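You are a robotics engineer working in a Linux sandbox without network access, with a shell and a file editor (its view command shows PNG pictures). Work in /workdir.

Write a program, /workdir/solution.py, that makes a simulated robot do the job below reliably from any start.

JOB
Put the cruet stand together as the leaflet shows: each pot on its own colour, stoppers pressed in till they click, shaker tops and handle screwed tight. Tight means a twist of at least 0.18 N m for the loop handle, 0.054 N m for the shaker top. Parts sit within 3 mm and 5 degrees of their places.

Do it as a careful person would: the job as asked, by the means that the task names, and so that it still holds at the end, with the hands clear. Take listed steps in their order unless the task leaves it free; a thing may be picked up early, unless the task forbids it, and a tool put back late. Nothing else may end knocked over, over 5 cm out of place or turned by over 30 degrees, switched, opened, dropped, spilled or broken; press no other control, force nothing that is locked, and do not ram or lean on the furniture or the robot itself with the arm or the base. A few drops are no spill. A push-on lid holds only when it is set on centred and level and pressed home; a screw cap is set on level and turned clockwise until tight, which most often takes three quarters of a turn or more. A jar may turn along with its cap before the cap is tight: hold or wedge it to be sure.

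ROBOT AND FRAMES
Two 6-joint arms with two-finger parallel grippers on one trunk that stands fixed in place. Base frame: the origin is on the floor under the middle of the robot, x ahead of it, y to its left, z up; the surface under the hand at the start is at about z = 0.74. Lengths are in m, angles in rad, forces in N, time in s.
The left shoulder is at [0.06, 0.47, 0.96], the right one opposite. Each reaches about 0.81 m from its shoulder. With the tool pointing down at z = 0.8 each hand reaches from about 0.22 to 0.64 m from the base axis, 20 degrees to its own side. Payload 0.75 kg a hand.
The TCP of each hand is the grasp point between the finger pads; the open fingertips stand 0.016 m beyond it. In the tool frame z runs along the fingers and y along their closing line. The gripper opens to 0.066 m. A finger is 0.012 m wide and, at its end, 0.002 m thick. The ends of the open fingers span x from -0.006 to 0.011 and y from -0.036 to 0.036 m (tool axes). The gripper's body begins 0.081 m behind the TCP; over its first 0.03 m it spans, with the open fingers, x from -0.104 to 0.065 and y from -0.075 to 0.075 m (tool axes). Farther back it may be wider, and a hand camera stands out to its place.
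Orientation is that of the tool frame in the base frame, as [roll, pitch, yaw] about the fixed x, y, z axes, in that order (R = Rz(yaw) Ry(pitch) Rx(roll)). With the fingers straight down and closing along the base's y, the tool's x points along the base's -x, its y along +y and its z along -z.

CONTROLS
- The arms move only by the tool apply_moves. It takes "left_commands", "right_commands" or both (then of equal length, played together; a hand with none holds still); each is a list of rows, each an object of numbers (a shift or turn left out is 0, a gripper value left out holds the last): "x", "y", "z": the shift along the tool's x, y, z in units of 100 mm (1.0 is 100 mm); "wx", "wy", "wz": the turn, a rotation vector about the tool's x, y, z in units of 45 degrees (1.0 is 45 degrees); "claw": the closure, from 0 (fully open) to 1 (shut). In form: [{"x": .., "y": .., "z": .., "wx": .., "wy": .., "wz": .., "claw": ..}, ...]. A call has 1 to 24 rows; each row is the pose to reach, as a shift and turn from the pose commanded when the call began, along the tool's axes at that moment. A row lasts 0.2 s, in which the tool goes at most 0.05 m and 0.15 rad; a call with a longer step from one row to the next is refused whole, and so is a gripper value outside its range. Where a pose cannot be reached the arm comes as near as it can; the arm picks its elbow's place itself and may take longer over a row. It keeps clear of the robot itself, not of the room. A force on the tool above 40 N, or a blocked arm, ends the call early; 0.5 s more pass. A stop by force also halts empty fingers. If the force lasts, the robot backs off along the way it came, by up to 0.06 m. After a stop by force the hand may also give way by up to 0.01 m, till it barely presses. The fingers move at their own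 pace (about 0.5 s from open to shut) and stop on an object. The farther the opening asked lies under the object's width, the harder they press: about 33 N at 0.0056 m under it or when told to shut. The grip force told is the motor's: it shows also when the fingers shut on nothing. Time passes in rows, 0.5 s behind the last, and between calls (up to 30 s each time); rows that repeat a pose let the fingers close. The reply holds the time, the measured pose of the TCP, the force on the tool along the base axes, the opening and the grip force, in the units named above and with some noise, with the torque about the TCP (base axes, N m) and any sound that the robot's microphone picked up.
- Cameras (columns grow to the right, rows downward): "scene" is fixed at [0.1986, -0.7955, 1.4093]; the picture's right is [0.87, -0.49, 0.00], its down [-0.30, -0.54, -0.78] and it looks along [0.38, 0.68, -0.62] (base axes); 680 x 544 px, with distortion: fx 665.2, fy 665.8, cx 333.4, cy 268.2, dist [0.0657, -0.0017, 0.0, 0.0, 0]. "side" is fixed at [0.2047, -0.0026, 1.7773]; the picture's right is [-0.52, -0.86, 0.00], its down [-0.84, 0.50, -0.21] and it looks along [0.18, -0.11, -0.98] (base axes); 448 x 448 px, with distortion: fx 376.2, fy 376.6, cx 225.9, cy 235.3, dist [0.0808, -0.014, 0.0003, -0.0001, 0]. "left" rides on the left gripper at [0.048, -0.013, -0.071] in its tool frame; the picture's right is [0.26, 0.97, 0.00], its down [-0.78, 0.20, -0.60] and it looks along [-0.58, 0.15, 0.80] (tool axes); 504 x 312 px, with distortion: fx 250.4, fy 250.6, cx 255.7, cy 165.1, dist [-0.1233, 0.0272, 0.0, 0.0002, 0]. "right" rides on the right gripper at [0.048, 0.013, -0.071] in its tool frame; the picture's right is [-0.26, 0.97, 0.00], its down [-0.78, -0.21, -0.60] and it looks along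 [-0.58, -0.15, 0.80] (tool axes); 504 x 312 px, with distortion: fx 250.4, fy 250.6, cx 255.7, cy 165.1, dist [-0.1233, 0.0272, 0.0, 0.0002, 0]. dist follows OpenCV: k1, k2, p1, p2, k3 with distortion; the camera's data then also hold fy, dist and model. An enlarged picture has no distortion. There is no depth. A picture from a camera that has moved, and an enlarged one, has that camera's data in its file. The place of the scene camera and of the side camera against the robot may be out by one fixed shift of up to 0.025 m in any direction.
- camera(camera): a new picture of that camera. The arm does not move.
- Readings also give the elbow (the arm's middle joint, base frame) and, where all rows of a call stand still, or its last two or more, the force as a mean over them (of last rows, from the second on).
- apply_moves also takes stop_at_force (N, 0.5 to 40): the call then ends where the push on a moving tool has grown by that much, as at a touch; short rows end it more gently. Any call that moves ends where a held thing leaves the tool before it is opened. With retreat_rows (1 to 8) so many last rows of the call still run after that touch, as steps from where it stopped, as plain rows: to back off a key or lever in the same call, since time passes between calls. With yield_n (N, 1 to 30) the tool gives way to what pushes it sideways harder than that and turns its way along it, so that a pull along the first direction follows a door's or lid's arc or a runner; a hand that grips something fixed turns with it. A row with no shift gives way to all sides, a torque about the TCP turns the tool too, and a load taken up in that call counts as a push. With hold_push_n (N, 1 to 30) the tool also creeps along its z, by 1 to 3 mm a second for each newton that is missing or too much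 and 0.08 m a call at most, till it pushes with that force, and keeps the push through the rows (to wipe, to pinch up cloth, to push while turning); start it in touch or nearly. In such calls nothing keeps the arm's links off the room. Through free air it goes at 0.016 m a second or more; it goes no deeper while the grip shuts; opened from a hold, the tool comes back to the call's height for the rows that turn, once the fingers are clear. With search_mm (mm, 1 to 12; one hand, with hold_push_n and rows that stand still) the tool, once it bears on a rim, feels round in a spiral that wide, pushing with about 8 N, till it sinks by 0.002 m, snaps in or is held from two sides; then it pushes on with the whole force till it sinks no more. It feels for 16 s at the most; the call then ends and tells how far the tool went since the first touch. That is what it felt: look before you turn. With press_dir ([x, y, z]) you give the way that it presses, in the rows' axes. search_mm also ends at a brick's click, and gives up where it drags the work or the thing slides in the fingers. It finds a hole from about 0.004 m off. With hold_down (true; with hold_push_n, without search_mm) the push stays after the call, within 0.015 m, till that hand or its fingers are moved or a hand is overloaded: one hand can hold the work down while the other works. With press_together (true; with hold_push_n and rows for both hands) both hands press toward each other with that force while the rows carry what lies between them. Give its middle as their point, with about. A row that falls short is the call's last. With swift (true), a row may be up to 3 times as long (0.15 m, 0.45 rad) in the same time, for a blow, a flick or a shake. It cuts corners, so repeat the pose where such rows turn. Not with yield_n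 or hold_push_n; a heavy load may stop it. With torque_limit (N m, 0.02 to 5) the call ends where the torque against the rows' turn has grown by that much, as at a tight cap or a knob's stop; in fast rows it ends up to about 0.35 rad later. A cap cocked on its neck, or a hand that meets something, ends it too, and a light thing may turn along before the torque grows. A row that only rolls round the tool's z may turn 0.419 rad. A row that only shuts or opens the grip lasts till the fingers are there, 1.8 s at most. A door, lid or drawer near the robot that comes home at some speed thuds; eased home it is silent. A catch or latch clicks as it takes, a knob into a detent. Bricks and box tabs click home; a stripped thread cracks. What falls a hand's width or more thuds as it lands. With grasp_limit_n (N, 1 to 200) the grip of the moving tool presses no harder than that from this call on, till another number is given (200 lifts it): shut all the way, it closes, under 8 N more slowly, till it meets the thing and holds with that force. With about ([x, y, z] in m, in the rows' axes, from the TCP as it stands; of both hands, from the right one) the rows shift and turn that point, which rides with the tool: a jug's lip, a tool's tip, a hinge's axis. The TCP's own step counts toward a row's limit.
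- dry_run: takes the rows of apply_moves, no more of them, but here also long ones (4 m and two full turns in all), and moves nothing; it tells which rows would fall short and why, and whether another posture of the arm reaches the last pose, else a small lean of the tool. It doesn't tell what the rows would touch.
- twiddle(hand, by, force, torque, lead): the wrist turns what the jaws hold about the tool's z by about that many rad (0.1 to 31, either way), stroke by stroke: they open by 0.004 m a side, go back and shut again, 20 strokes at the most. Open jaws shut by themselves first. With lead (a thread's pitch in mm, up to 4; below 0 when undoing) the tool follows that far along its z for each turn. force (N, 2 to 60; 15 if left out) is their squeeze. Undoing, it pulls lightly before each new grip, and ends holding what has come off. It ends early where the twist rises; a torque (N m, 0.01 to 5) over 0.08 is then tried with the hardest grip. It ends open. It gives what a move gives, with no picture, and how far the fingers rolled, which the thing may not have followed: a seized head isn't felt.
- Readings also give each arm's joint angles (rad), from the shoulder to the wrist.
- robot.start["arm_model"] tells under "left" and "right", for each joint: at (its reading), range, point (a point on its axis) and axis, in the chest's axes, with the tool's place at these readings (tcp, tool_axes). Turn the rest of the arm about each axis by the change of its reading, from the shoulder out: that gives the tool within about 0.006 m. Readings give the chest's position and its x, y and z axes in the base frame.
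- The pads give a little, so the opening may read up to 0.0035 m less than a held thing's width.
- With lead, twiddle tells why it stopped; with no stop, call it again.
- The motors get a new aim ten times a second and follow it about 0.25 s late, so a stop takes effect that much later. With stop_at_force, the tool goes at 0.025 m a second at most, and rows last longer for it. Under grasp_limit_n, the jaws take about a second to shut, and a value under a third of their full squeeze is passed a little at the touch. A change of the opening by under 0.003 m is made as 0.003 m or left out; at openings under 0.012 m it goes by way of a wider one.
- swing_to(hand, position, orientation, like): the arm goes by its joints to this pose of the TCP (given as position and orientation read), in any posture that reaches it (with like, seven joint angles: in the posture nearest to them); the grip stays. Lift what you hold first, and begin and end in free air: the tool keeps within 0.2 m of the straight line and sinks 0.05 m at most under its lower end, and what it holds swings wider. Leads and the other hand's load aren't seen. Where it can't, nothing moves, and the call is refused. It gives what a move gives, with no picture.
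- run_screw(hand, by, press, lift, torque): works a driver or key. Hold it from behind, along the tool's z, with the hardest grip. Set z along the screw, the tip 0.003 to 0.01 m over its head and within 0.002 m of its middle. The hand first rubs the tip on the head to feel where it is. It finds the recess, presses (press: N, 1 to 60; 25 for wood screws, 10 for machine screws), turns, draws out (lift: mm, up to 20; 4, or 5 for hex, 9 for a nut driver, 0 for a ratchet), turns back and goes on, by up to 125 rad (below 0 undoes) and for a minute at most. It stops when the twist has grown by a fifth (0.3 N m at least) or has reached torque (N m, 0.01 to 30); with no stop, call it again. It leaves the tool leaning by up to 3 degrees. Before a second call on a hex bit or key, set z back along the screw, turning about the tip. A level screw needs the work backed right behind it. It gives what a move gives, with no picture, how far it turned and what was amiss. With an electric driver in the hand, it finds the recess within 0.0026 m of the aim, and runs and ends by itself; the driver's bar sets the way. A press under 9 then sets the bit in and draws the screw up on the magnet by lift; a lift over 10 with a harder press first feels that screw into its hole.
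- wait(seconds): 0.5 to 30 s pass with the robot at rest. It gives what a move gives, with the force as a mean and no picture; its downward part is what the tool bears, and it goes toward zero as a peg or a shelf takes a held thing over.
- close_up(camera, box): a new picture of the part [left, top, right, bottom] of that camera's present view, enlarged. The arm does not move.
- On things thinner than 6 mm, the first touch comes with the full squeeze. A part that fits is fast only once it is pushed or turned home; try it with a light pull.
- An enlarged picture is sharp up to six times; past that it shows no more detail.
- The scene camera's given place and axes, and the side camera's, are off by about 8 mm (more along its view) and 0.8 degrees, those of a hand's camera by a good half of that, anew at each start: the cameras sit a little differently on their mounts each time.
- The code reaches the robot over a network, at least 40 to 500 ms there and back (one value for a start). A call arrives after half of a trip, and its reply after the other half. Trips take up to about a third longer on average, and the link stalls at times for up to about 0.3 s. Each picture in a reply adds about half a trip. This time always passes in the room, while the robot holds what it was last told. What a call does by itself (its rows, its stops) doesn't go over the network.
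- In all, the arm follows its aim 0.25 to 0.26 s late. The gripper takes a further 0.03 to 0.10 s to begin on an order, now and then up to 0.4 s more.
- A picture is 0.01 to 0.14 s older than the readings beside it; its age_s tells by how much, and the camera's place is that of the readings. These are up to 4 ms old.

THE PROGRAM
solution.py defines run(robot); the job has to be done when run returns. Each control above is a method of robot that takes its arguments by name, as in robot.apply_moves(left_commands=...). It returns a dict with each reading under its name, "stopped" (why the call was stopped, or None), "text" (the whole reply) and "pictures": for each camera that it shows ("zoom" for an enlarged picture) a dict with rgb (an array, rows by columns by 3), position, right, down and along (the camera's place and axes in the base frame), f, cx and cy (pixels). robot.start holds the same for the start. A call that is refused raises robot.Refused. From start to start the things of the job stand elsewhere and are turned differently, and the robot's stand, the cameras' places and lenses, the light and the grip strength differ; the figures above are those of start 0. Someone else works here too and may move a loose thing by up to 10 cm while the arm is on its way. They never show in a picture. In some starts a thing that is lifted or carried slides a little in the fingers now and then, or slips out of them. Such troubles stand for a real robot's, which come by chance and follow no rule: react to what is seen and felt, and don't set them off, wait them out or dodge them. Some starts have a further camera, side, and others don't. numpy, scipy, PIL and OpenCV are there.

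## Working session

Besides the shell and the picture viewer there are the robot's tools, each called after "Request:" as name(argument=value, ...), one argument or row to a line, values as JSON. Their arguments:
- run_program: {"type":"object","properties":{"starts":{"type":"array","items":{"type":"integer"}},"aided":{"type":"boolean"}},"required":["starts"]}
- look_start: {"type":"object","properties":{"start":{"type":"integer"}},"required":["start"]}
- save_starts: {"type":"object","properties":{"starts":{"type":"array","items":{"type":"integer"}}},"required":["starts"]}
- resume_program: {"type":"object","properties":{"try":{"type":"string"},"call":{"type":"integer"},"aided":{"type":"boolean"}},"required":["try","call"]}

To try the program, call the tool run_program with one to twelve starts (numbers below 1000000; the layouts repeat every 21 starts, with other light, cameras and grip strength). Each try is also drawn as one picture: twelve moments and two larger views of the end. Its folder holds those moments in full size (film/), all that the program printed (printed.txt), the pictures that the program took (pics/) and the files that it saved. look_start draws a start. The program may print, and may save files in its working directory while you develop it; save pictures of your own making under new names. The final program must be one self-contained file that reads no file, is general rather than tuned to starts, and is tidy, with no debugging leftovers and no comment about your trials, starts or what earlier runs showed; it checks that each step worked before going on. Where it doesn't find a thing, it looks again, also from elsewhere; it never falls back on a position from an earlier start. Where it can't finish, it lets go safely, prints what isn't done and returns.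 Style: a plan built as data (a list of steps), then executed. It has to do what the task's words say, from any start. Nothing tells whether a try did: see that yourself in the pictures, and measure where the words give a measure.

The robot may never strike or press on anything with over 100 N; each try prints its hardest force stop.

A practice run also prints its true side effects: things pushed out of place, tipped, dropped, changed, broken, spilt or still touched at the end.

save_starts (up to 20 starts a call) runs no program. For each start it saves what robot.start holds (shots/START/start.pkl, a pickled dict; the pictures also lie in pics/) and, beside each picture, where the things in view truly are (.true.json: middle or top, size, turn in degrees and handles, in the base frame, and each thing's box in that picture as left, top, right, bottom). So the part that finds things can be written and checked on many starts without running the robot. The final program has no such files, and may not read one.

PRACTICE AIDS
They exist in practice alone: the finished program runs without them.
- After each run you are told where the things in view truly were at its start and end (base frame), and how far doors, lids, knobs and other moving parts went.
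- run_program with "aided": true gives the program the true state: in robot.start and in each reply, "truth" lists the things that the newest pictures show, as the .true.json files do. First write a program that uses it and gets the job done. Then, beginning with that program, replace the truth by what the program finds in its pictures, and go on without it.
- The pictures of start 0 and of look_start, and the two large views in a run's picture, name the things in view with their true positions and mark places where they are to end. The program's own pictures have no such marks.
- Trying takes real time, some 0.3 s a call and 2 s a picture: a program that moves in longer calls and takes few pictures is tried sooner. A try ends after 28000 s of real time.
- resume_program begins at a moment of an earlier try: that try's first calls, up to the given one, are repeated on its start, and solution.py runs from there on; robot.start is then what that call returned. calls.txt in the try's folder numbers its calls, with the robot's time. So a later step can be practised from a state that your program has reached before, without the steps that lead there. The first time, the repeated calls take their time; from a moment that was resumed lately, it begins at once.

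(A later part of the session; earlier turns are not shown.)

```bash
cd /workdir && cat dev/slip.py dev/sim.py; tail -n 30 tmp/slip_21.txt tmp/slip_30.txt
```

```text
"""slip.py seed N... : drop each thing once after it was taken, and see whether the plan still gets through that step"""
from sim import *; import sim as SIM, copy
class Slip(Sim):
    shots=None
    def checkpoint(s): s.step+=1
    def take(s,thing,g):
        r=super().take(thing,g)
        if r and s.shots is not None and thing.kind not in('base','gallery'):
            shots,s.shots=s.shots,None; shots.append((clone(s),thing.name,s.step)); s.shots=shots
        return r
def clone(b): return copy.deepcopy(b,{id(x):x for x in [*SHAPES.values(),b.robot,*[a.first_picture for a in b.arms]]})
def fall(b,t,rng):
    rests=t.shape.rests(); L=np.array([lean(r)/DEG for r in rests])
    w=np.where(L<15,0 if t.kind in LYING else 3 if t.kind=='top' else .3,np.where(L>165,.03,1.)); rest=rests[rng.choice(len(L),p=w/w.sum())]
    for k in range(200):
        d=rng.uniform(0,.06)+t.shape.middle[2]*lies(rest)*(t.kind not in LYING); a=rng.uniform(0,7)
        T=pose((*(t.middle[:2]+d*np.array([np.cos(a),np.sin(a)])),TABLE),EZ*rng.uniform(0,7))@rest
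        if room(carry(T,t.shape.points)[None],0,b.solids(t))>1*MM and carry(T,t.shape.skin)[:,0].min()>.22: return T
def trial(n,seed):
    f=open(f'/workdir/tmp/slip_{n}.txt','w'); LOG[:]=[lambda *a:print(*a,file=f,flush=True)]; rng=np.random.default_rng([n,seed])
    R=type('R',(),dict(start=rec.unpack(rec.read(dv.RUNS[n])[0][2]),Refused=KeyError)); b=J[0]=Slip(R); b.P=pickle.load(open(f'/workdir/tmp/det_{n}.pkl','rb')); b.shots=[]; b.step=0
    t0=time.time(); left,why=b.carry_out(PLAN); print(n,'%.0fs'%(time.time()-t0),'takes',b.takes,*b.info,b.warn or '',('FAIL',left[0]) if left else '',flush=True)
    bad=[]
    for k,(c,name,step) in enumerate(b.shots):
        J[0]=c; t=c.things[name]; arm=[a for a in c.arms if a.load][0]; T=fall(c,t,rng)
        if T is None: continue
        c.target=0; arm.lift(.06); arm.load=None; t.pose=T; c.warn=[]; c.takes=0; log('######',k,name,t.middle,lean(T)/DEG); keep=clone(c)
        try: left,why=c.carry_out(PLAN[:step+1])
        except Exception as e: left,why=1,repr(e)
        if left or c.warn: bad.append('%d:%s@%.0f%s %s'%(k,name,lean(T)/DEG,t.middle[:2].round(2),'FAIL '+str(why)[:22] if left else 'warn '+c.warn[0][:18]))
        if left:
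            keep.robot=None
            for a in keep.arms: a.robot=None
            for x in keep.things.values(): x.shape=None
            pickle.dump((keep,name,step),open(f'/workdir/tmp/slip_{n}_{k}.pkl','wb'))
    print('   ',len(b.shots),'drops %.0fs'%(time.time()-t0),*bad,sep=' | ',flush=True)
if __name__=='__main__':
    for n in sys.argv[2:]: trial(int(n),int(sys.argv[1]))
"""kinematic dry run of the whole plan on the detected layouts"""
import sys; sys.path[:0]=['/workdir/src','/workdir/dev']
from h_job import *; import pickle,rec,dv,time,types
np.set_printoptions(precision=2,suppress=True,linewidth=220)
def follow(self,path,*a,**k):
    path=np.reshape(path,(-1,6)); self.reading=self.sent=path[-1]-self.offset
    m=np.minimum(path-JOINT_LOW,JOINT_HIGH-path).min()
    if m<-.12 or path[:,2].min()<.3: log('   !! limit',path[np.minimum(path-JOINT_LOW,JOINT_HIGH-path).min(1).argmin()]/DEG); J[0].warn.append('limit')
Arm.follow=follow
def jaws(self,gap,**k):
    self.gap=min(gap,OPEN)
    if gap==0 and J[0].target: self.gap=J[0].target
Arm.jaws=jaws; Arm.relax=lambda s:None
def press(s,goal,n): s.force=np.array([0,0,n]); s.snaps+=n>15
Arm.press=press
def roll(s,a,p): s.reading=s.sent=s.reading+a*np.eye(6)[5]; J[0].rolled+=max(a,0); s.twist=.5 if J[0].rolled>J[0].need else 0
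Arm.roll=roll
J=[None]
class Sim(Job):
    def survey(s):
        for n,(T,_) in s.P.items(): s.things[n].pose=T
        for a in s.arms: a.reading=a.sent=station(a,*PARKED)
        s.fence(); s.warn=[]; s.takes=0; s.target=0; s.rolled=0; s.need=1e9; s.info=[]
    def measure(s,arm,thing,*a): return types.SimpleNamespace(pose=thing.pose,support=1,share=1)
    def review(s,*a): pass
    def in_hand(s,arm): arm.load.pose=arm.tool@arm.hold
    def inspect(s,thing,*a): s.vantage(carry(thing.pose,thing.shape.core),1,[]); return thing.pose,1
    def find_base(s): s.vantage(s.base.skin,1,[]); s.base.pose=s.base.pose@spin(EZ,s.dice.uniform(-.6,.6))
    def take(s,thing,g): s.target=g.width; s.takes+=1; r=super().take(thing,g); s.target=0; return r
    def set_down(s,arm,stop): s.info.append(arm.load.name.replace(' ','_')); super().set_down(arm,stop)
    def drag(s,g): s.info.append('DRAG%.0f'%(100*np.linalg.norm(g-s.base.pose[:3,3]))); super().drag(g)
    def screw(s,t): s.target=THREADS[t.kind].width; s.rolled=0; s.need=(1.5 if t.kind=='top' else 4)*2*np.pi; super().screw(t); s.target=0
    def sweep(s,*a): r=super().sweep(*a); s.info.append('%.0f'%(np.ptp(r[1][:,5])/DEG)); return r
    def recover(s,t):
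        if t: s.warn.append(str(t))
        super().recover(t)
def sim(n,seed=0):
    f=open(f'/workdir/tmp/sim_{n}.txt','w'); LOG[:]=[lambda *a:print(*a,file=f,flush=True)]
    R=type('R',(),dict(start=rec.unpack(rec.read(dv.RUNS[n])[0][2]),Refused=KeyError)); b=J[0]=Sim(R); b.P=pickle.load(open(f'/workdir/tmp/det_{n}.pkl','rb')); b.dice=np.random.default_rng(seed)
    t0=time.time(); left,why=b.carry_out(PLAN); b.withdraw()
    print(n,'%.0fs'%(time.time()-t0),'takes',b.takes,b.base.pose[:2,3],*b.info,b.warn or '',('FAIL',left[0]) if left else '',flush=True); return b
if __name__=='__main__':
    for n in sys.argv[1:]: sim(int(n))
==> tmp/slip_21.txt <==
plan lid direct inf pick 0.4 put 0.2
  staged 39.1 [0.47 0.08 0.76]
take lid right miss [ 0.  0. -0.] gap 14.0 of 30 at [ 1.2  0.  12.5] tilt 90 q [ 55.  58.  63. -15.  23.  22.] [ 0  0 18]
plan lid direct inf pick 0.4 put 0.2
  staged 39.1 [0.47 0.08 0.76]
take lid right miss [0. 0. 0.] gap 14.0 of 30 at [ 1.2  0.  12.5] tilt 90 q [ 55.  58.  63. -15.  23.  22.] [ 0  0 18]
TROUBLE Trouble('the lid cannot be brought to its place')
plan lid direct inf pick 0.4 put 0.2
  staged 41.9 [0.49 0.12 0.76]
take lid left miss [-0.  0. -0.] gap 36.2 of 52 at [ 1.2 -0.  11. ] tilt 100 q [-54.  55.  64.  33.  60.  68.] [-0.5  0.6 -0.9]
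plan lid direct inf pick 0.2 put 0.2
  staged 38.1 [0.49 0.12 0.76]
take lid left miss [-0.  0. -0.] gap 14.0 of 30 at [ 1.2 -0.  12.5] tilt 90 q [-26.  47.  86. -54.  42. 104.] [-0.5  0.6 -0.9]
plan lid direct inf pick 0.2 put 0.2
  staged 38.1 [0.49 0.12 0.76]
take lid left miss [-0. -0. -0.] gap 14.0 of 30 at [ 1.2  0.  12.5] tilt 90 q [-26.  47.  86. -54.  42. 104.] [-0.5  0.6 -0.9]
plan lid direct inf pick 0.2 put 0.2
  staged 38.1 [0.49 0.12 0.76]
take lid left miss [ 0. -0. -0.] gap 14.0 of 30 at [ 1.2  0.  12.5] tilt 90 q [-26.  47.  86. -54.  42. 104.] [-0.5  0.6 -0.9]
plan lid direct inf pick 0.2 put 0.2
  staged 38.1 [0.49 0.12 0.76]
take lid left miss [ 0. -0.  0.] gap 14.0 of 30 at [ 1.2  0.  12.5] tilt 90 q [-26.  47.  86. -54.  42. 104.] [-0.5  0.6 -0.9]
plan lid direct inf pick 0.2 put 0.2
  staged 38.1 [0.49 0.12 0.76]
take lid left miss [ 0.  0. -0.] gap 14.0 of 30 at [ 1.2 -0.  12.5] tilt 90 q [-26.  47.  86. -54.  42. 104.] [-0.5  0.6 -0.9]
TROUBLE Trouble('the lid cannot be brought to its place')
plan lid direct inf pick 0.3 put 0.2
  staged 41.5 [0.47 0.06 0.76]
take lid left miss [-0. -0.  0.] gap 36.2 of 52 at [ 1.2  0.  11. ] tilt 90 q [-29.  43.  95. -64.  29. -68.] [-0.5  0.6 -0.9]
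plan lid direct inf pick 0.2 put 0.2

==> tmp/slip_30.txt <==
take lid left miss [ 0. -0. -0.] gap 36.2 of 52 at [ 1.2 -0.  11. ] tilt 80 q [-41.  38. 112. -98.  34. 138.] [ 0.   0.  -0.5]
plan lid direct inf pick 0.2 put 0.1
  staged 38.5 [0.35 0.06 0.76]
take lid left miss [ 0.  0. -0.] gap 36.2 of 52 at [ 1.2  0.  11. ] tilt 80 q [-41.  38. 112. -98.  34. 138.] [ 0.   0.  -0.5]
plan lid direct inf pick 0.2 put 0.1
  staged 38.5 [0.35 0.06 0.76]
take lid left miss [ 0.  0. -0.] gap 36.2 of 52 at [ 1.2  0.  11. ] tilt 80 q [-41.  38. 112. -98.  34. 138.] [ 0.   0.  -0.5]
plan lid direct inf pick 0.2 put 0.1
  staged 38.5 [0.35 0.06 0.76]
take lid left miss [ 0.  0. -0.] gap 36.2 of 52 at [ 1.2  0.  11. ] tilt 80 q [-41.  38. 112. -98.  34. 138.] [ 0.   0.  -0.5]
plan lid direct inf pick 0.2 put 0.1
  staged 38.5 [0.35 0.06 0.76]
take lid left miss [ 0.  0. -0.] gap 36.2 of 52 at [ 1.2  0.  11. ] tilt 80 q [-41.  38. 112. -98.  34. 138.] [ 0.   0.  -0.5]
TROUBLE Trouble('the lid cannot be brought to its place')
plan lid direct inf pick 0.2 put 0.1
  staged 41.4 [0.34 0.06 0.76]
take lid left miss [-0.  0. -0.] gap 36.2 of 52 at [ 1.2  0.  11. ] tilt 100 q [-44.  40.  96. -42.  41. -98.] [ 0.   0.  -0.5]
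plan lid direct inf pick 0.2 put 0.1
  staged 39.1 [0.51 0.13 0.76]
take lid left miss [ 0.  0. -0.] gap 14.0 of 30 at [ 1.2  0.  12.5] tilt 90 q [-39.  48.  83. -43.  61. 122.] [ 0.   0.  -0.5]
plan lid direct inf pick 0.2 put 0.1
  staged 38.4 [0.51 0.13 0.76]
take lid left miss [-0.  0.  0.] gap 14.0 of 30 at [ 1.2  0.  12.5] tilt 90 q [-48.  44.  92.  60.  31. -97.] [ 0.   0.  -0.5]
plan lid direct inf pick 0.2 put 0.1
  staged 38.4 [0.51 0.13 0.76]
take lid left miss [0. 0. 0.] gap 14.0 of 30 at [ 1.2  0.  12.5] tilt 90 q [-48.  44.  92.  60.  31. -97.] [ 0.   0.  -0.5]
plan lid direct inf pick 0.2 put 0.1
  staged 38.4 [0.51 0.13 0.76]
take lid left miss [ 0. -0.  0.] gap 14.0 of 30 at [ 1.2 -0.  12.5] tilt 90 q [-48.  44.  92.  60.  31. -97.] [ 0.   0.  -0.5]
plan lid direct inf pick 0.2 put 0.1
```

```bash
cd /workdir && cat src/g_hands.py
```

```text
from f_scout import *

# Height at which each kind is gripped and its width there, in mm.
GRIP = {'base': (35, 8), 'collar': (20, 20), 'gallery': (16.5, 21), 'cruet': (100, 22), 'stopper': (25.5, 20),
        'shaker': (47.5, 36), 'top': (9.5, 36), 'crock': (47.5, 36), 'liner': (50, 36), 'lid': (20.5, 14),
        'handle': (80, 13)}
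# Height, width, roll and tilts of further grips, good enough to get a thing out of a tight or a far spot.
ACROSS, REACHING = [tilt for tilt in range(-130, 131, 10) if abs(tilt) >= 50], (-70, -60, -50, 50, 60, 70)
ENDWISE = {kind: [(length / 2, length, roll, [90]) for roll in (90, -90)]
           for kind, length in (('collar', 30), ('stopper', 35), ('crock', 52), ('liner', 51), ('top', 20), ('lid', 27))}
MAKESHIFTS = {'base': [], 'gallery': [(*GRIP['gallery'], 0, REACHING)], 'top': [(*GRIP['top'], 0, ACROSS)],
              'collar': [(25, 20, 0, REACHING), (12, 20, 0, ACROSS)],
              'cruet': [(*GRIP['cruet'], 0, REACHING), (60, 42, 0, ACROSS), (25, 42, 0, ACROSS)],
              'stopper': [(*GRIP['stopper'], 0, ACROSS), (13, 21, 0, ACROSS)],
              'shaker': [(57, 28.6, 0, REACHING), (35, 36, 0, ACROSS), (12, 36, 0, ACROSS)],
              'crock': [(*GRIP['crock'], 0, REACHING), (30, 36, 0, ACROSS), (10, 36, 0, ACROSS)],
              'liner': [(*GRIP['liner'], 0, REACHING), (28, 28.2, 0, ACROSS), (10, 28.2, 0, ACROSS)],
              'lid': [(*GRIP['lid'], 0, REACHING), (7.6, 36.2, 0, range(-170, 181, 10))],
              'handle': [(*GRIP['handle'], 0, ACROSS), (55, 15, 0, ACROSS), (LOOP_HEIGHT, 50, 0, ACROSS)]}
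# Sideways offsets at which a part is offered to its place, in rounds of four with a fresh look before each.
PROBES = np.vstack([[(0, 0, 0)] + [around(i, radius) for i in range(first, 6, 2)]
                    for radius in (2.2, 3.5) for first in (0, 1)]) * MM
FINGERTIPS = 0.016
GOOD = 0.72
Grasp = collections.namedtuple('Grasp', 'arm tool point width')


def grip_point(thing):
    return GRIP[thing.kind][0] * MM * EZ


def seen(thing, support):
    """Whether a fit can be believed; the outline of a small thing more easily finds some edges by chance."""
    return support > (0.3 if thing.shape.radius > 0.06 else 0.42)


class Grasps:
    """The tool poses in which a kind can be gripped, in its own frame, by way and by azimuth round its axis."""

    def __init__(self, kind):
        ways = [(*GRIP[kind], 0, tilt, depth, True) for tilt in range(-170, 181, 10) for depth in (7, 3.5)]
        ways += [(*grip, tilt, depth, False) for *grip, tilts in MAKESHIFTS[kind] + ENDWISE.get(kind, [])
                 for tilt in tilts for depth in (5, 0.5)]
        heights, widths, rolls, tilts, depths, self.final = (np.array(column) for column in zip(*ways))
        self.points, self.widths = heights[:, None] * MM * EZ, widths * MM
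        self.tools = (tool_pose(self.points[:, None], AZIMUTHS, tilts[:, None] * DEG, rolls[:, None] * DEG)
                      @ pose((-1.2 * MM, 0, -FINGERTIPS) + depths[:, None, None] * MM * EZ))
        self.usable = np.array([room(carry(tools, hand_skin(width + 2 * MM)[0]), 0, SHAPES[kind].solids, 2 * MM) > -0.5 * MM
                                for tools, width in zip(self.tools, self.widths)])
        # Grips that are shallow, slanted, or leave the camera looking along the table, are less exact.
        self.awkward = ((7 - depths) / 4 + (tilts / 70) ** 2 + np.clip((np.abs(tilts + 35) - 40) / 25, 0, 1.7) ** 2)[:, None]
        self.awkward += 1.0 * ~self.final[:, None]


GRASPS = {kind: Grasps(kind) for kind in GRIP}


def skew(tools):
    """What it costs that the fingers do not shut on a level line; infinite where they are far off it or point up."""
    slope = np.abs(tools[..., 2, 1])
    return np.where((tools[..., 2, 2] < 0.05) & (slope < 0.62), (slope > 0.2) * (5 + 10 * slope ** 2), np.inf)


def cheapest(cost):
    return np.unravel_index(cost.argmin(), cost.shape)


def apart(A, B, shape):
    """How far any part of the shape moves between two poses."""
    return np.linalg.norm(carry(A, shape.core) - carry(B, shape.core), axis=-1).max()


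def settled(T, shape):
    """T, or the pose at rest on the table if that is as good as the same."""
    flat = level(T, shape)
    return flat if apart(flat, T, shape) < 2.5 * MM else T


def pillar(place, radius):
    return rod((*(1000 * place[:2]), 0), (*(1000 * place[:2]), 1000), 1000 * radius)


def toward(T, other, distance):
    return pose(distance * unit((other - T)[:3, 3])) @ T


class Hands(Scout):
    """Picking things up and putting them down."""

    def handling(self, thing, T, opening, rise=0.03, without=()):
        """What it costs each arm to have its fingers round the thing at T, by way and azimuth."""
        grasps = GRASPS[thing.kind]
        tools, space = T @ grasps.tools, self.space(thing, *without)
        cost = np.full((2,) + grasps.usable.shape, np.inf)
        for width in set(grasps.widths):
            usable = grasps.usable & np.isfinite(skew(tools)) & (grasps.widths == width)[:, None]
            for k, arm in enumerate(self.arms):
                cost[k][usable] = burden(arm, tools[usable], width + opening, space, rise)
        return cost + skew(tools)

    def choose(self, thing, cost):
        grasps, (side, way, azimuth) = GRASPS[thing.kind], cheapest(cost)
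        thing.stuck = np.isinf(cost.min())
        if thing.stuck:
            raise Trouble('no hand can take the %s and move it as it has to be moved' % thing.name)
        return Grasp(self.arms[side], grasps.tools[way, azimuth], grasps.points[way], grasps.widths[way])

    def stops(self, thing, near, keep_out=()):
        """For each way that the thing can rest, poses on free parts of the table, the nearest ones first."""
        rests = sorted(thing.shape.rests(), key=lambda rest: abs(lean(rest) - lean(thing.pose)))
        for rest in [rest for rest in rests if lies(rest) or thing.kind not in LYING]:
            x, y, _ = np.abs(carry(rest, thing.shape.points)).T
            radius = y.max() if lies(rest) else np.hypot(x, y).max()
            turns = np.arange(8) * np.pi / 4 if lies(rest) else np.array([heading(thing.pose[:3, 0])])
            places, chosen = self.table(radius), []
            frames = pose(places[:, None], turns[:, None] * EZ)
            posts = carry(frames, block(np.linspace(-1e3, 1e3, 4) * (x.max() - radius), (0,), (5, 25)))
            free = room(posts, radius, np.vstack([self.solids(thing), *keep_out]), radius + 0.05)
            free[outside(self.field, posts).max(-1) > -radius] = 0
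            cost = np.where(free.max(1) > 0.012, np.linalg.norm(places - near, axis=1) - 3 * free.max(1), np.inf)
            while len(chosen) < 8 and np.isfinite(cost).any():
                chosen.append(cost.argmin())
                cost[np.linalg.norm(places - places[chosen[-1]], axis=1) < 0.055] = np.inf
            yield frames[chosen][free[chosen] > 0.012] @ rest

    def plan(self, thing, goal, keep_out=()):
        """The first leg of the cheapest way to the goal: its grasp, and the stop on the table, if any.

        With no goal, the thing only has to get out of the way."""
        grasps = GRASPS[thing.kind]

        def leg(picks, puts, keyed=False):
            return picks + (puts if keyed else puts.min(2, keepdims=True)) + grasps.awkward

        start = self.handling(thing, thing.pose, 0.008)
        if goal is None:
            end, best, near = np.zeros(start.shape), start + np.inf, thing.middle
        else:
            end, near = self.handling(thing, goal, 0.006, thing.entry + 0.02), (0.38, 0.3 * goal[1, 3], TABLE)
            end[:, ~grasps.final] = np.inf
            best = np.minimum(leg(start, end) + 1.5 * (thing.kind == 'gallery'), leg(start, end, True))
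        log('plan', thing.name, 'direct %.1f' % best.min(), 'pick %.1f put %.1f' % (start.min(), end.min()))
        stop = None
        if best.min() > 6.5 and np.isfinite(start).any() and np.isfinite(end).any():
            for stops in self.stops(thing, near, keep_out):
                for T in stops:
                    there = self.handling(thing, T, 0.012)
                    cost = leg(start, there, thing.kind == 'handle') + 3.5 + min(leg(there, end).min(), 20 + 5 * lean(T))
                    if cost.min() < best.min():
                        best, stop = cost, T
                if best.min() < 15:
                    break
            log('  staged %.1f' % best.min(), stop is not None and stop[:3, 3])
        return self.choose(thing, best), stop

    def match(self, view, thing, poses, doubt, reach):
        """The thing's best fit in a picture, within reach of one of these poses; the first one is the likeliest."""
        others, fits = self.others(view.arm, thing), []
        for shape in guises(thing):
            for T in [poses[0]] + [T for _, T in slide(view, shape, poses, doubt, reach, others)[:4]]:
                rough = Fit(view, shape, T, doubt, others, reach=2.5 * MM)
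                fits.append(Fit(view, shape, rough.pose, doubt, others, T, MM))
                fits[-1].shape = shape  # dev
        fullest = max(fit.share for fit in fits) + 0.01
        return max(fits, key=lambda fit: fit.support * (fit.share / fullest) ** 0.5)

    def measure(self, arm, thing, shifts, turns, farthest=0.018):
        """Fit a thing in a close picture, looking farther afield if it is not just where it should be."""
        view, middle, T = self.photo(arm, thing.skin, 0.01), pose(thing.middle), thing.pose
        doubt = leeway(T, middle, shifts, turns)
        fit = self.match(view, thing, [T], doubt, min(6 * MM, farthest))
        if fit.support < GOOD:
            yaws = np.zeros(1) if thing.shape.round and not lies(T) else np.arange(-18, 19, 3) * DEG
            far = self.match(view, thing, [T, *(middle @ spin(EZ, yaws) @ np.linalg.inv(middle) @ T)], doubt, farthest)
            log('    far %.2f after %.2f' % (far.support, fit.support))
            if far.support > fit.support + 0.08:
                fit = far
        self.note(view, thing, fit.pose, fit.shape, prior=T, how='measure', sup=fit.support, share=fit.share, args=(shifts, turns))  # dev
        log('measure', thing.name, 'sup %.2f share %.2f' % (fit.support, fit.share), 'P' * fit.shape.shiny, (carry(fit.pose, thing.shape.middle[None])[0] - thing.middle) * 1e3, gap_between(thing.pose, fit.pose)[3:] / DEG)
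        return fit

    def review(self, arm, point, *skip):
        """Make sure that the loose things in sight round this point are still where they were."""
        view = self.wide(arm)
        seen = []  # dev
        for thing in self.standing(*skip):
            if not thing.fitted and np.linalg.norm(thing.middle - point) < 0.13 + thing.shape.radius:
                doubt = leeway(thing.pose, pose(thing.middle), (3, 3, 1), (1, 1, 3))
                if view.clear(view.project(thing.skin)).mean() > 0.6:
                    fit = self.match(view, thing, [thing.pose], doubt, 5 * MM)
                    seen.append('%s %.2f/%.1f' % (thing.name, fit.support, fit.share))  # dev
                    if fit.share > 0.6 and fit.support < 0.17:
                        self.note(view, thing, fit.pose, fit.shape); log('review', *seen)  # dev
                        raise Lost(thing)
        log('review', *seen)

    def backed_off(self, arm, tool):
        """The tool drawn back along its fingers, or more steeply where something stands behind it."""
        ways = np.array([length * unit(steep * EZ - tool[:3, 2]) for steep, length in
                         ((0, 0.06), (0, 0.042), (0.5, 0.06), (0.5, 0.042), (0, 0.025), (2, 0.06), (9, 0.03))])
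        tools = pose(ways[:, None] * np.array([0.2, 0.4, 0.7, 1])[:, None]) @ tool
        skin, keep = hand_skin(arm.gap)
        clearance = room(carry(tools, skin), keep, self.solids()).min(1)
        clearance -= 0.1 * (room(carry(tools[:, -1], skin), keep, TRUNK[None]) < 0)
        clearance -= 0.1 * (ease(arm.solve(tools[:, -1])) < -0.03)
        return tools[(clearance >= min(-MM, clearance.max())).argmax(), -1]

    def take(self, thing, grasp):
        """Look at the thing from close by and shut the fingers on it; returns whether that grasp was still open."""
        def opening():
            gaps = grasp.width + np.array([16, 12, 8]) * MM
            costs = np.array([burden(arm, (thing.pose @ grasp.tool)[None], gap, self.space(thing))[0] for gap in gaps])
            return gaps[(costs + (0, 0.5, 1.2)).argmin()] if np.isfinite(costs).any() else None

        arm, lying, expected = grasp.arm, lies(thing.pose), thing.pose
        self.attempt = expected @ grasp.tool
        self.make_way(arm)
        arm.jaws(opening() or grasp.width + 0.008)
        self.go(arm, arm.solve(self.backed_off(arm, self.attempt)))
        fit = self.measure(arm, thing, (3, 3, 1 if lying else 0.7), (2, 2, 6) if lying else (0.3, 0.3, 2))
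        if not seen(thing, fit.support):
            raise Lost(thing)
        thing.pose = settled(fit.pose, thing.shape)
        self.review(arm, thing.middle, thing)
        gap, tool = opening(), thing.pose @ grasp.tool @ pose(-arm.pads)
        if gap is None or apart(expected, thing.pose, thing.shape) > 0.012:
            log('  grasp closed')
            return False
        if abs(gap - arm.gap) > 3 * MM:
            arm.jaws(gap)
        near = toward(tool, self.backed_off(arm, tool), 0.016)
        arm.line(near)
        miss = arm.settle(near, 0.01 * EZ, 2 * MM, 2)
        if np.linalg.norm(miss) < 7 * MM:
            arm.line(tool, step=0.01)
            miss = (tool - arm.tool)[:3, 3]
        if np.linalg.norm(miss) < 8 * MM:
            miss = arm.settle(tool, 0.01 * EZ, 1.2 * MM, 2)
        if np.linalg.norm(miss * (1, 1, 0.75)) > 4 * MM:
            log('miss', miss * 1e3, arm.force)
            arm.line(self.backed_off(arm, arm.tool))
            raise Trouble('the fingers do not get round the %s' % thing.name)
        arm.jaws(0)
        hold = np.linalg.inv(arm.tool) @ thing.pose
        point = carry(hold, grasp.point[None])[0]
        log('take', thing.name, arm.side, 'miss', miss * 1e3, 'gap %.1f of %.0f' % (arm.gap * 1e3, gap * 1e3), 'at', point * 1e3, 'tilt %.0f' % (180 - lean(grasp.tool) / DEG), 'q', (arm.q / DEG).round(), arm.force)
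        if not -4.5 * MM < arm.gap - grasp.width < 2 * MM:
            arm.jaws(gap)
            arm.line(self.backed_off(arm, arm.tool))
            raise Lost(thing)
        # The pads centre the thing between them and lay its axis along their faces, or square to them.
        axis = hold[:3, 2]
        laid = unit(axis * ((1, 0, 1) if abs(axis[1]) < 0.7 else EY))
        arm.hold = pose(point * (1, 0, 1) + arm.pads, np.cross(axis, laid)) @ pose(-point) @ hold
        arm.load, arm.grasp, arm.source = thing, grasp, thing.pose
        return True

    def in_hand(self, arm):
        """See how the held thing sits between the fingers; it may have slid or swung."""
        thing = arm.load
        view = self.photo(arm, carry(arm.tool @ arm.hold, thing.shape.skin), 8 * MM)
        T, pinch = view.tool @ arm.hold, view.tool @ pose(carry(arm.hold, arm.grasp.point[None])[0])
        doubt = leeway(T, pinch, (1.5, 1.2, 1.5), (0.8, 2, 0.8)) + leeway(T, T, 0, (0, 0, 3))
        fit = self.match(view, thing, [T], doubt, 4 * MM)
        log('in_hand', thing.name, 'sup %.2f share %.2f' % (fit.support, fit.share), (fit.pose - T)[:3, 3] * 1e3, gap_between(T, fit.pose)[3:] / DEG)
        if fit.support < GOOD:
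            swings = pinch @ spin(EY, np.arange(-32, 33, 4) * DEG) @ np.linalg.inv(pinch) @ T
            shifts = pose(np.array([0, 4, 8, 12])[:, None, None] * MM * unit(pinch[:3, 3] - view.eye))
            slid = self.match(view, thing, [T, *(shifts @ swings).reshape(-1, 4, 4)], doubt, 0.014)
            log('    slid', 'sup %.2f share %.2f' % (slid.support, slid.share), (slid.pose - T)[:3, 3] * 1e3, gap_between(T, slid.pose)[3:] / DEG)
            if slid.support > fit.support + 0.06:
                fit = slid
        self.note(view, thing, fit.pose, fit.shape, prior=T, how='in_hand', sup=fit.support, share=fit.share)  # dev
        if seen(thing, fit.support):
            expected, found = carry(np.linalg.inv(view.frame) @ [T, fit.pose], arm.grasp.point[None])[:, 0]
            if fit.support > 0.6:
                arm.biases.append((carry(arm.mount, found[None])[0, 1], arm.bias[1] + expected[2] - found[2]))
            arm.hold = arm.mount @ np.linalg.inv(view.frame) @ fit.pose
            log('    bias', arm.side, arm.bias * 1e3)
        thing.pose = view.tool @ arm.hold

    def turned(self, arm, seat, entry=0):
        """The seat, turned about its own axis as suits the way the thing is held; None where no turn does."""
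        thing = arm.load
        angles = AZIMUTHS[::18] if thing.kind == 'handle' and lies(seat) else AZIMUTHS
        seats = seat @ spin(EZ, angles)
        tools = raised(seats @ np.linalg.inv(arm.hold), (3 + self.failures) * MM)
        cost = burden(arm, tools, arm.grasp.width + 0.006, self.space(), entry + 0.02)
        cost += np.minimum(skew(tools), 30)
        if thing.kind == 'gallery':
            cost += 1.5 * (angles > 0) + 0.3 * np.abs(wrap(angles))
        return seats[cost.argmin()] if np.isfinite(cost).any() else None

    def go_over(self, arm, tool):
        qs = arm.solve(raised(tool, np.array([0.05, 0.035, 0.02])))
        self.go(arm, qs[np.append(ease(qs[:-1]) > -0.05, True).argmax()])

    def hover(self, arm, seat, entry=0):
        """Bring the held thing over the seat and look at it; returns the turn with which it is to be set down."""
        for _ in range(3):
            hold, T = arm.hold, self.turned(arm, seat, entry)
            if T is None:
                raise Trouble('the %s cannot be set down the way it is held' % arm.load.name)
            self.attempt = T @ np.linalg.inv(hold)
            self.go_over(arm, raised(self.attempt, entry))
            self.in_hand(arm)
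            if apart(hold, arm.hold, arm.load.shape) < 5 * MM:
                break
        return np.linalg.inv(seat) @ T

    def set_down(self, arm, stop):
        thing = arm.load
        stop = stop @ self.hover(arm, stop)
        goal = stop @ np.linalg.inv(arm.hold)
        arm.line(raised(goal, 0.007))
        arm.line(raised(goal, -0.003), step=0.004)
        T = arm.tool @ arm.hold
        fit = self.let_go(arm, raised(T, (stop - T)[2, 3]))
        if not seen(thing, fit.support):
            raise Lost(thing)
        thing.pose = settled(fit.pose, thing.shape)

    def let_go(self, arm, T):
        """Open the fingers on the thing at T, draw back, and fit it where it has stayed."""
        thing, arm.load = arm.load, None
        thing.pose = T
        arm.relax()
        arm.jaws(arm.grasp.width + 0.008)
        back = self.backed_off(arm, arm.tool)
        arm.line(toward(arm.tool, back, 0.012), step=0.006)
        arm.line(back)
        return self.measure(arm, thing, (3, 3, 1.5), (2, 2, 6))

    def fetch(self, thing, goal, keep_out=()):
        """Get the thing into a hand that can bring it to goal, by way of the table if need be."""
        for _ in range(6):
            grasp, stop = self.plan(thing, goal, keep_out)
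            if self.take(thing, grasp):
                grasp.arm.lift(0.02, 0.01)
                if stop is not None:
                    self.set_down(grasp.arm, stop)
                if stop is None or goal is None:
                    return grasp.arm
        raise Trouble('the %s cannot be brought to its place' % thing.name)

    def make_room(self, thing, keep_out=()):
        """Move neighbours away for as long as they keep every hand from the thing."""
        def cost(*without):
            return self.handling(thing, thing.pose, 0.008, without=without).min()

        for _ in range(3):
            near = [other for other in self.standing(thing) if other.host and not (other.fitted or other.stuck)
                    and np.linalg.norm(other.middle - thing.middle) < 0.13 + other.shape.radius]
            if np.isfinite(cost()) or np.isinf(cost(*near)):
                return
            other = min(near, key=lambda other: (cost(other), np.linalg.norm(other.middle - thing.middle)))
            log('make room for', thing.name, other.name)
            self.fetch(other, None, [*keep_out, pillar(thing.middle, 0.07)])

    def put_away(self, arm):
        """Set the held thing back where it was taken from, or else on a free part of the table."""
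        thing = arm.load
        thing.pose = arm.source
        back = [arm.source] if thing.middle[2] < TABLE + thing.shape.middle[2] + 0.01 else []
        for stops in [back, *self.stops(thing, arm.tool[:3, 3])]:
            for stop in stops:
                if self.turned(arm, stop) is not None:
                    return self.set_down(arm, stop)
        raise Trouble('there is no place to put the %s down' % thing.name)

    def peephole(self, arm, landmark, points, enough):
        """The least step aside after which neither the held thing nor anything else hides too many of the points."""
        load, others = arm.load.shape, self.others(None, landmark)
        steps = MM * np.array([(0, 0, 0)] + [np.add(around(i, radius), (0, 0, lift)) for i in range(6) for radius, lift in
                                             ((20, 0), (20, 25), (40, 0), (40, 25), (60, 10), (60, -45))])
        tools, merits = pose(steps) @ arm.tool, -4 * np.linalg.norm(steps, axis=1)
        free = np.isfinite(burden(arm, tools, arm.gap, self.space(), 0))
        free &= room(carry(tools @ arm.hold, load.skin), 0, self.solids()) > 0.01
        for k in np.flatnonzero(free | ~steps.any(1)):
            lens = View(arm.first_picture, arm, arm.solve(tools[k]) - arm.offset)
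            shown = lens.shows(points) & lens.unhidden(points, others + [(load, tools[k] @ arm.hold)])
            merits[k] += 0.8 * min(1, shown.mean() / enough)
        log('peephole', steps[merits.argmax()] * 1e3, '%.2f from %.2f' % (merits.max(), merits[0]))
        return steps[merits.argmax()]

    def sight(self, arm, guide):
        """Take a fresh look at what the held thing is to go onto, if this hand's camera can get it in view."""
        stand = self.things['gallery'] if self.things['gallery'].fitted else self.base
        if guide.kind in ('base', 'gallery'):
            landmark, points, enough, farthest = stand, stand.skin, 0.33, 0.018
        else:
            mouth = guide.skin[:, 2] > guide.skin[:, 2].max() - 0.008
            landmark, points, enough, farthest = guide, guide.skin[mouth], 0.8, 0.006
        start, step = arm.q, self.peephole(arm, landmark, points, enough)
        if step.any():
            self.go(arm, arm.solve(pose(step) @ arm.tool))
        fit = self.measure(arm, landmark, (1.5, 1.5, 0.7), (0.3, 0.3, 2) if landmark is stand else 1, farthest)
        if fit.share > 0.2:
            if fit.support < 0.42:
                raise Lost(landmark)
            T = plumb(fit.pose, grip_point(landmark), landmark.pose[2, 3])
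            if landmark is stand:
                self.shift_stand(pose((T - self.base.pose)[:3, 3] * (1, 1, 0)) @ self.base.pose)
            landmark.pose = T
        if step.any():
            self.go(arm, start)

    def insert(self, arm):
        """Lower the held thing into its place, feeling for the way in; returns its seat and how far it is above."""
        thing, bite, entered = arm.load, min(arm.load.entry, 0.008), False
        for count, probe in enumerate(PROBES):
            if entered or count % 4 == 0:
                turn = self.hover(arm, thing.seat, thing.entry)
                self.sight(arm, thing.guide)
            aim, foot = pose(probe) @ thing.mouth @ turn @ np.linalg.inv(arm.hold), arm.hold[:3, 3]
            arm.line(raised(aim, 0.012))
            arm.settle(raised(aim, 0.01), foot, 1.5 * MM, 2)
            arm.lift((aim - arm.tool)[2, 3] + 0.004, 0.004)
            arm.settle(raised(aim, 0.003), foot, 1 * MM, 5)
            aim = raised(arm.tool, (aim - arm.tool)[2, 3])
            log('probe', probe * 1e3, 'from', (arm.tool @ arm.hold - thing.mouth)[:3, 3] * 1e3)
            entered = self.lower(arm, raised(aim, -bite), 0.4 * bite, (3,)) < max(0.6 * bite, 2.2 * MM)
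            log('  at', (arm.tool @ arm.hold - thing.mouth)[:3, 3] * 1e3, arm.force)
            if entered:
                shift = (thing.seat - (thing.mouth + arm.tool @ arm.hold) / 2)[:3, 3] * (1, 1, 0)
                left = self.lower(arm, pose(shift) @ raised(aim, -thing.entry), 2.5 * MM, (8, 11, 14))
                log('  down', (arm.tool @ arm.hold - thing.seat)[:3, 3] * 1e3, arm.force)
                if left < 0.008:
                    return thing.seat @ turn, left
            arm.relax()
            arm.line(raised(aim, 0.006), step=0.008)
        raise Lost(thing.guide)

    def lower(self, arm, goal, within, pushes):
        """Go down to goal, never aiming far below the tool, and push it home; returns how far it stays above."""
        left = (arm.tool - goal)[2, 3]
        while left > 0.012:
            stopped = arm.line(raised(goal, left - 0.011), step=0.008, pressed=True)
            before, left = left, (arm.tool - goal)[2, 3]
            if stopped or before - left < 2.5 * MM:
                return left
        arm.line(raised(goal, -1.5 * MM), step=0.004, pressed=True)
        for newtons in pushes:
            if within < (arm.tool - goal)[2, 3] < 0.009:
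                arm.press(goal, newtons)
                log('    push', newtons, (arm.tool - goal)[:3, 3] * 1e3, arm.force)
        return (arm.tool - goal)[2, 3]
```

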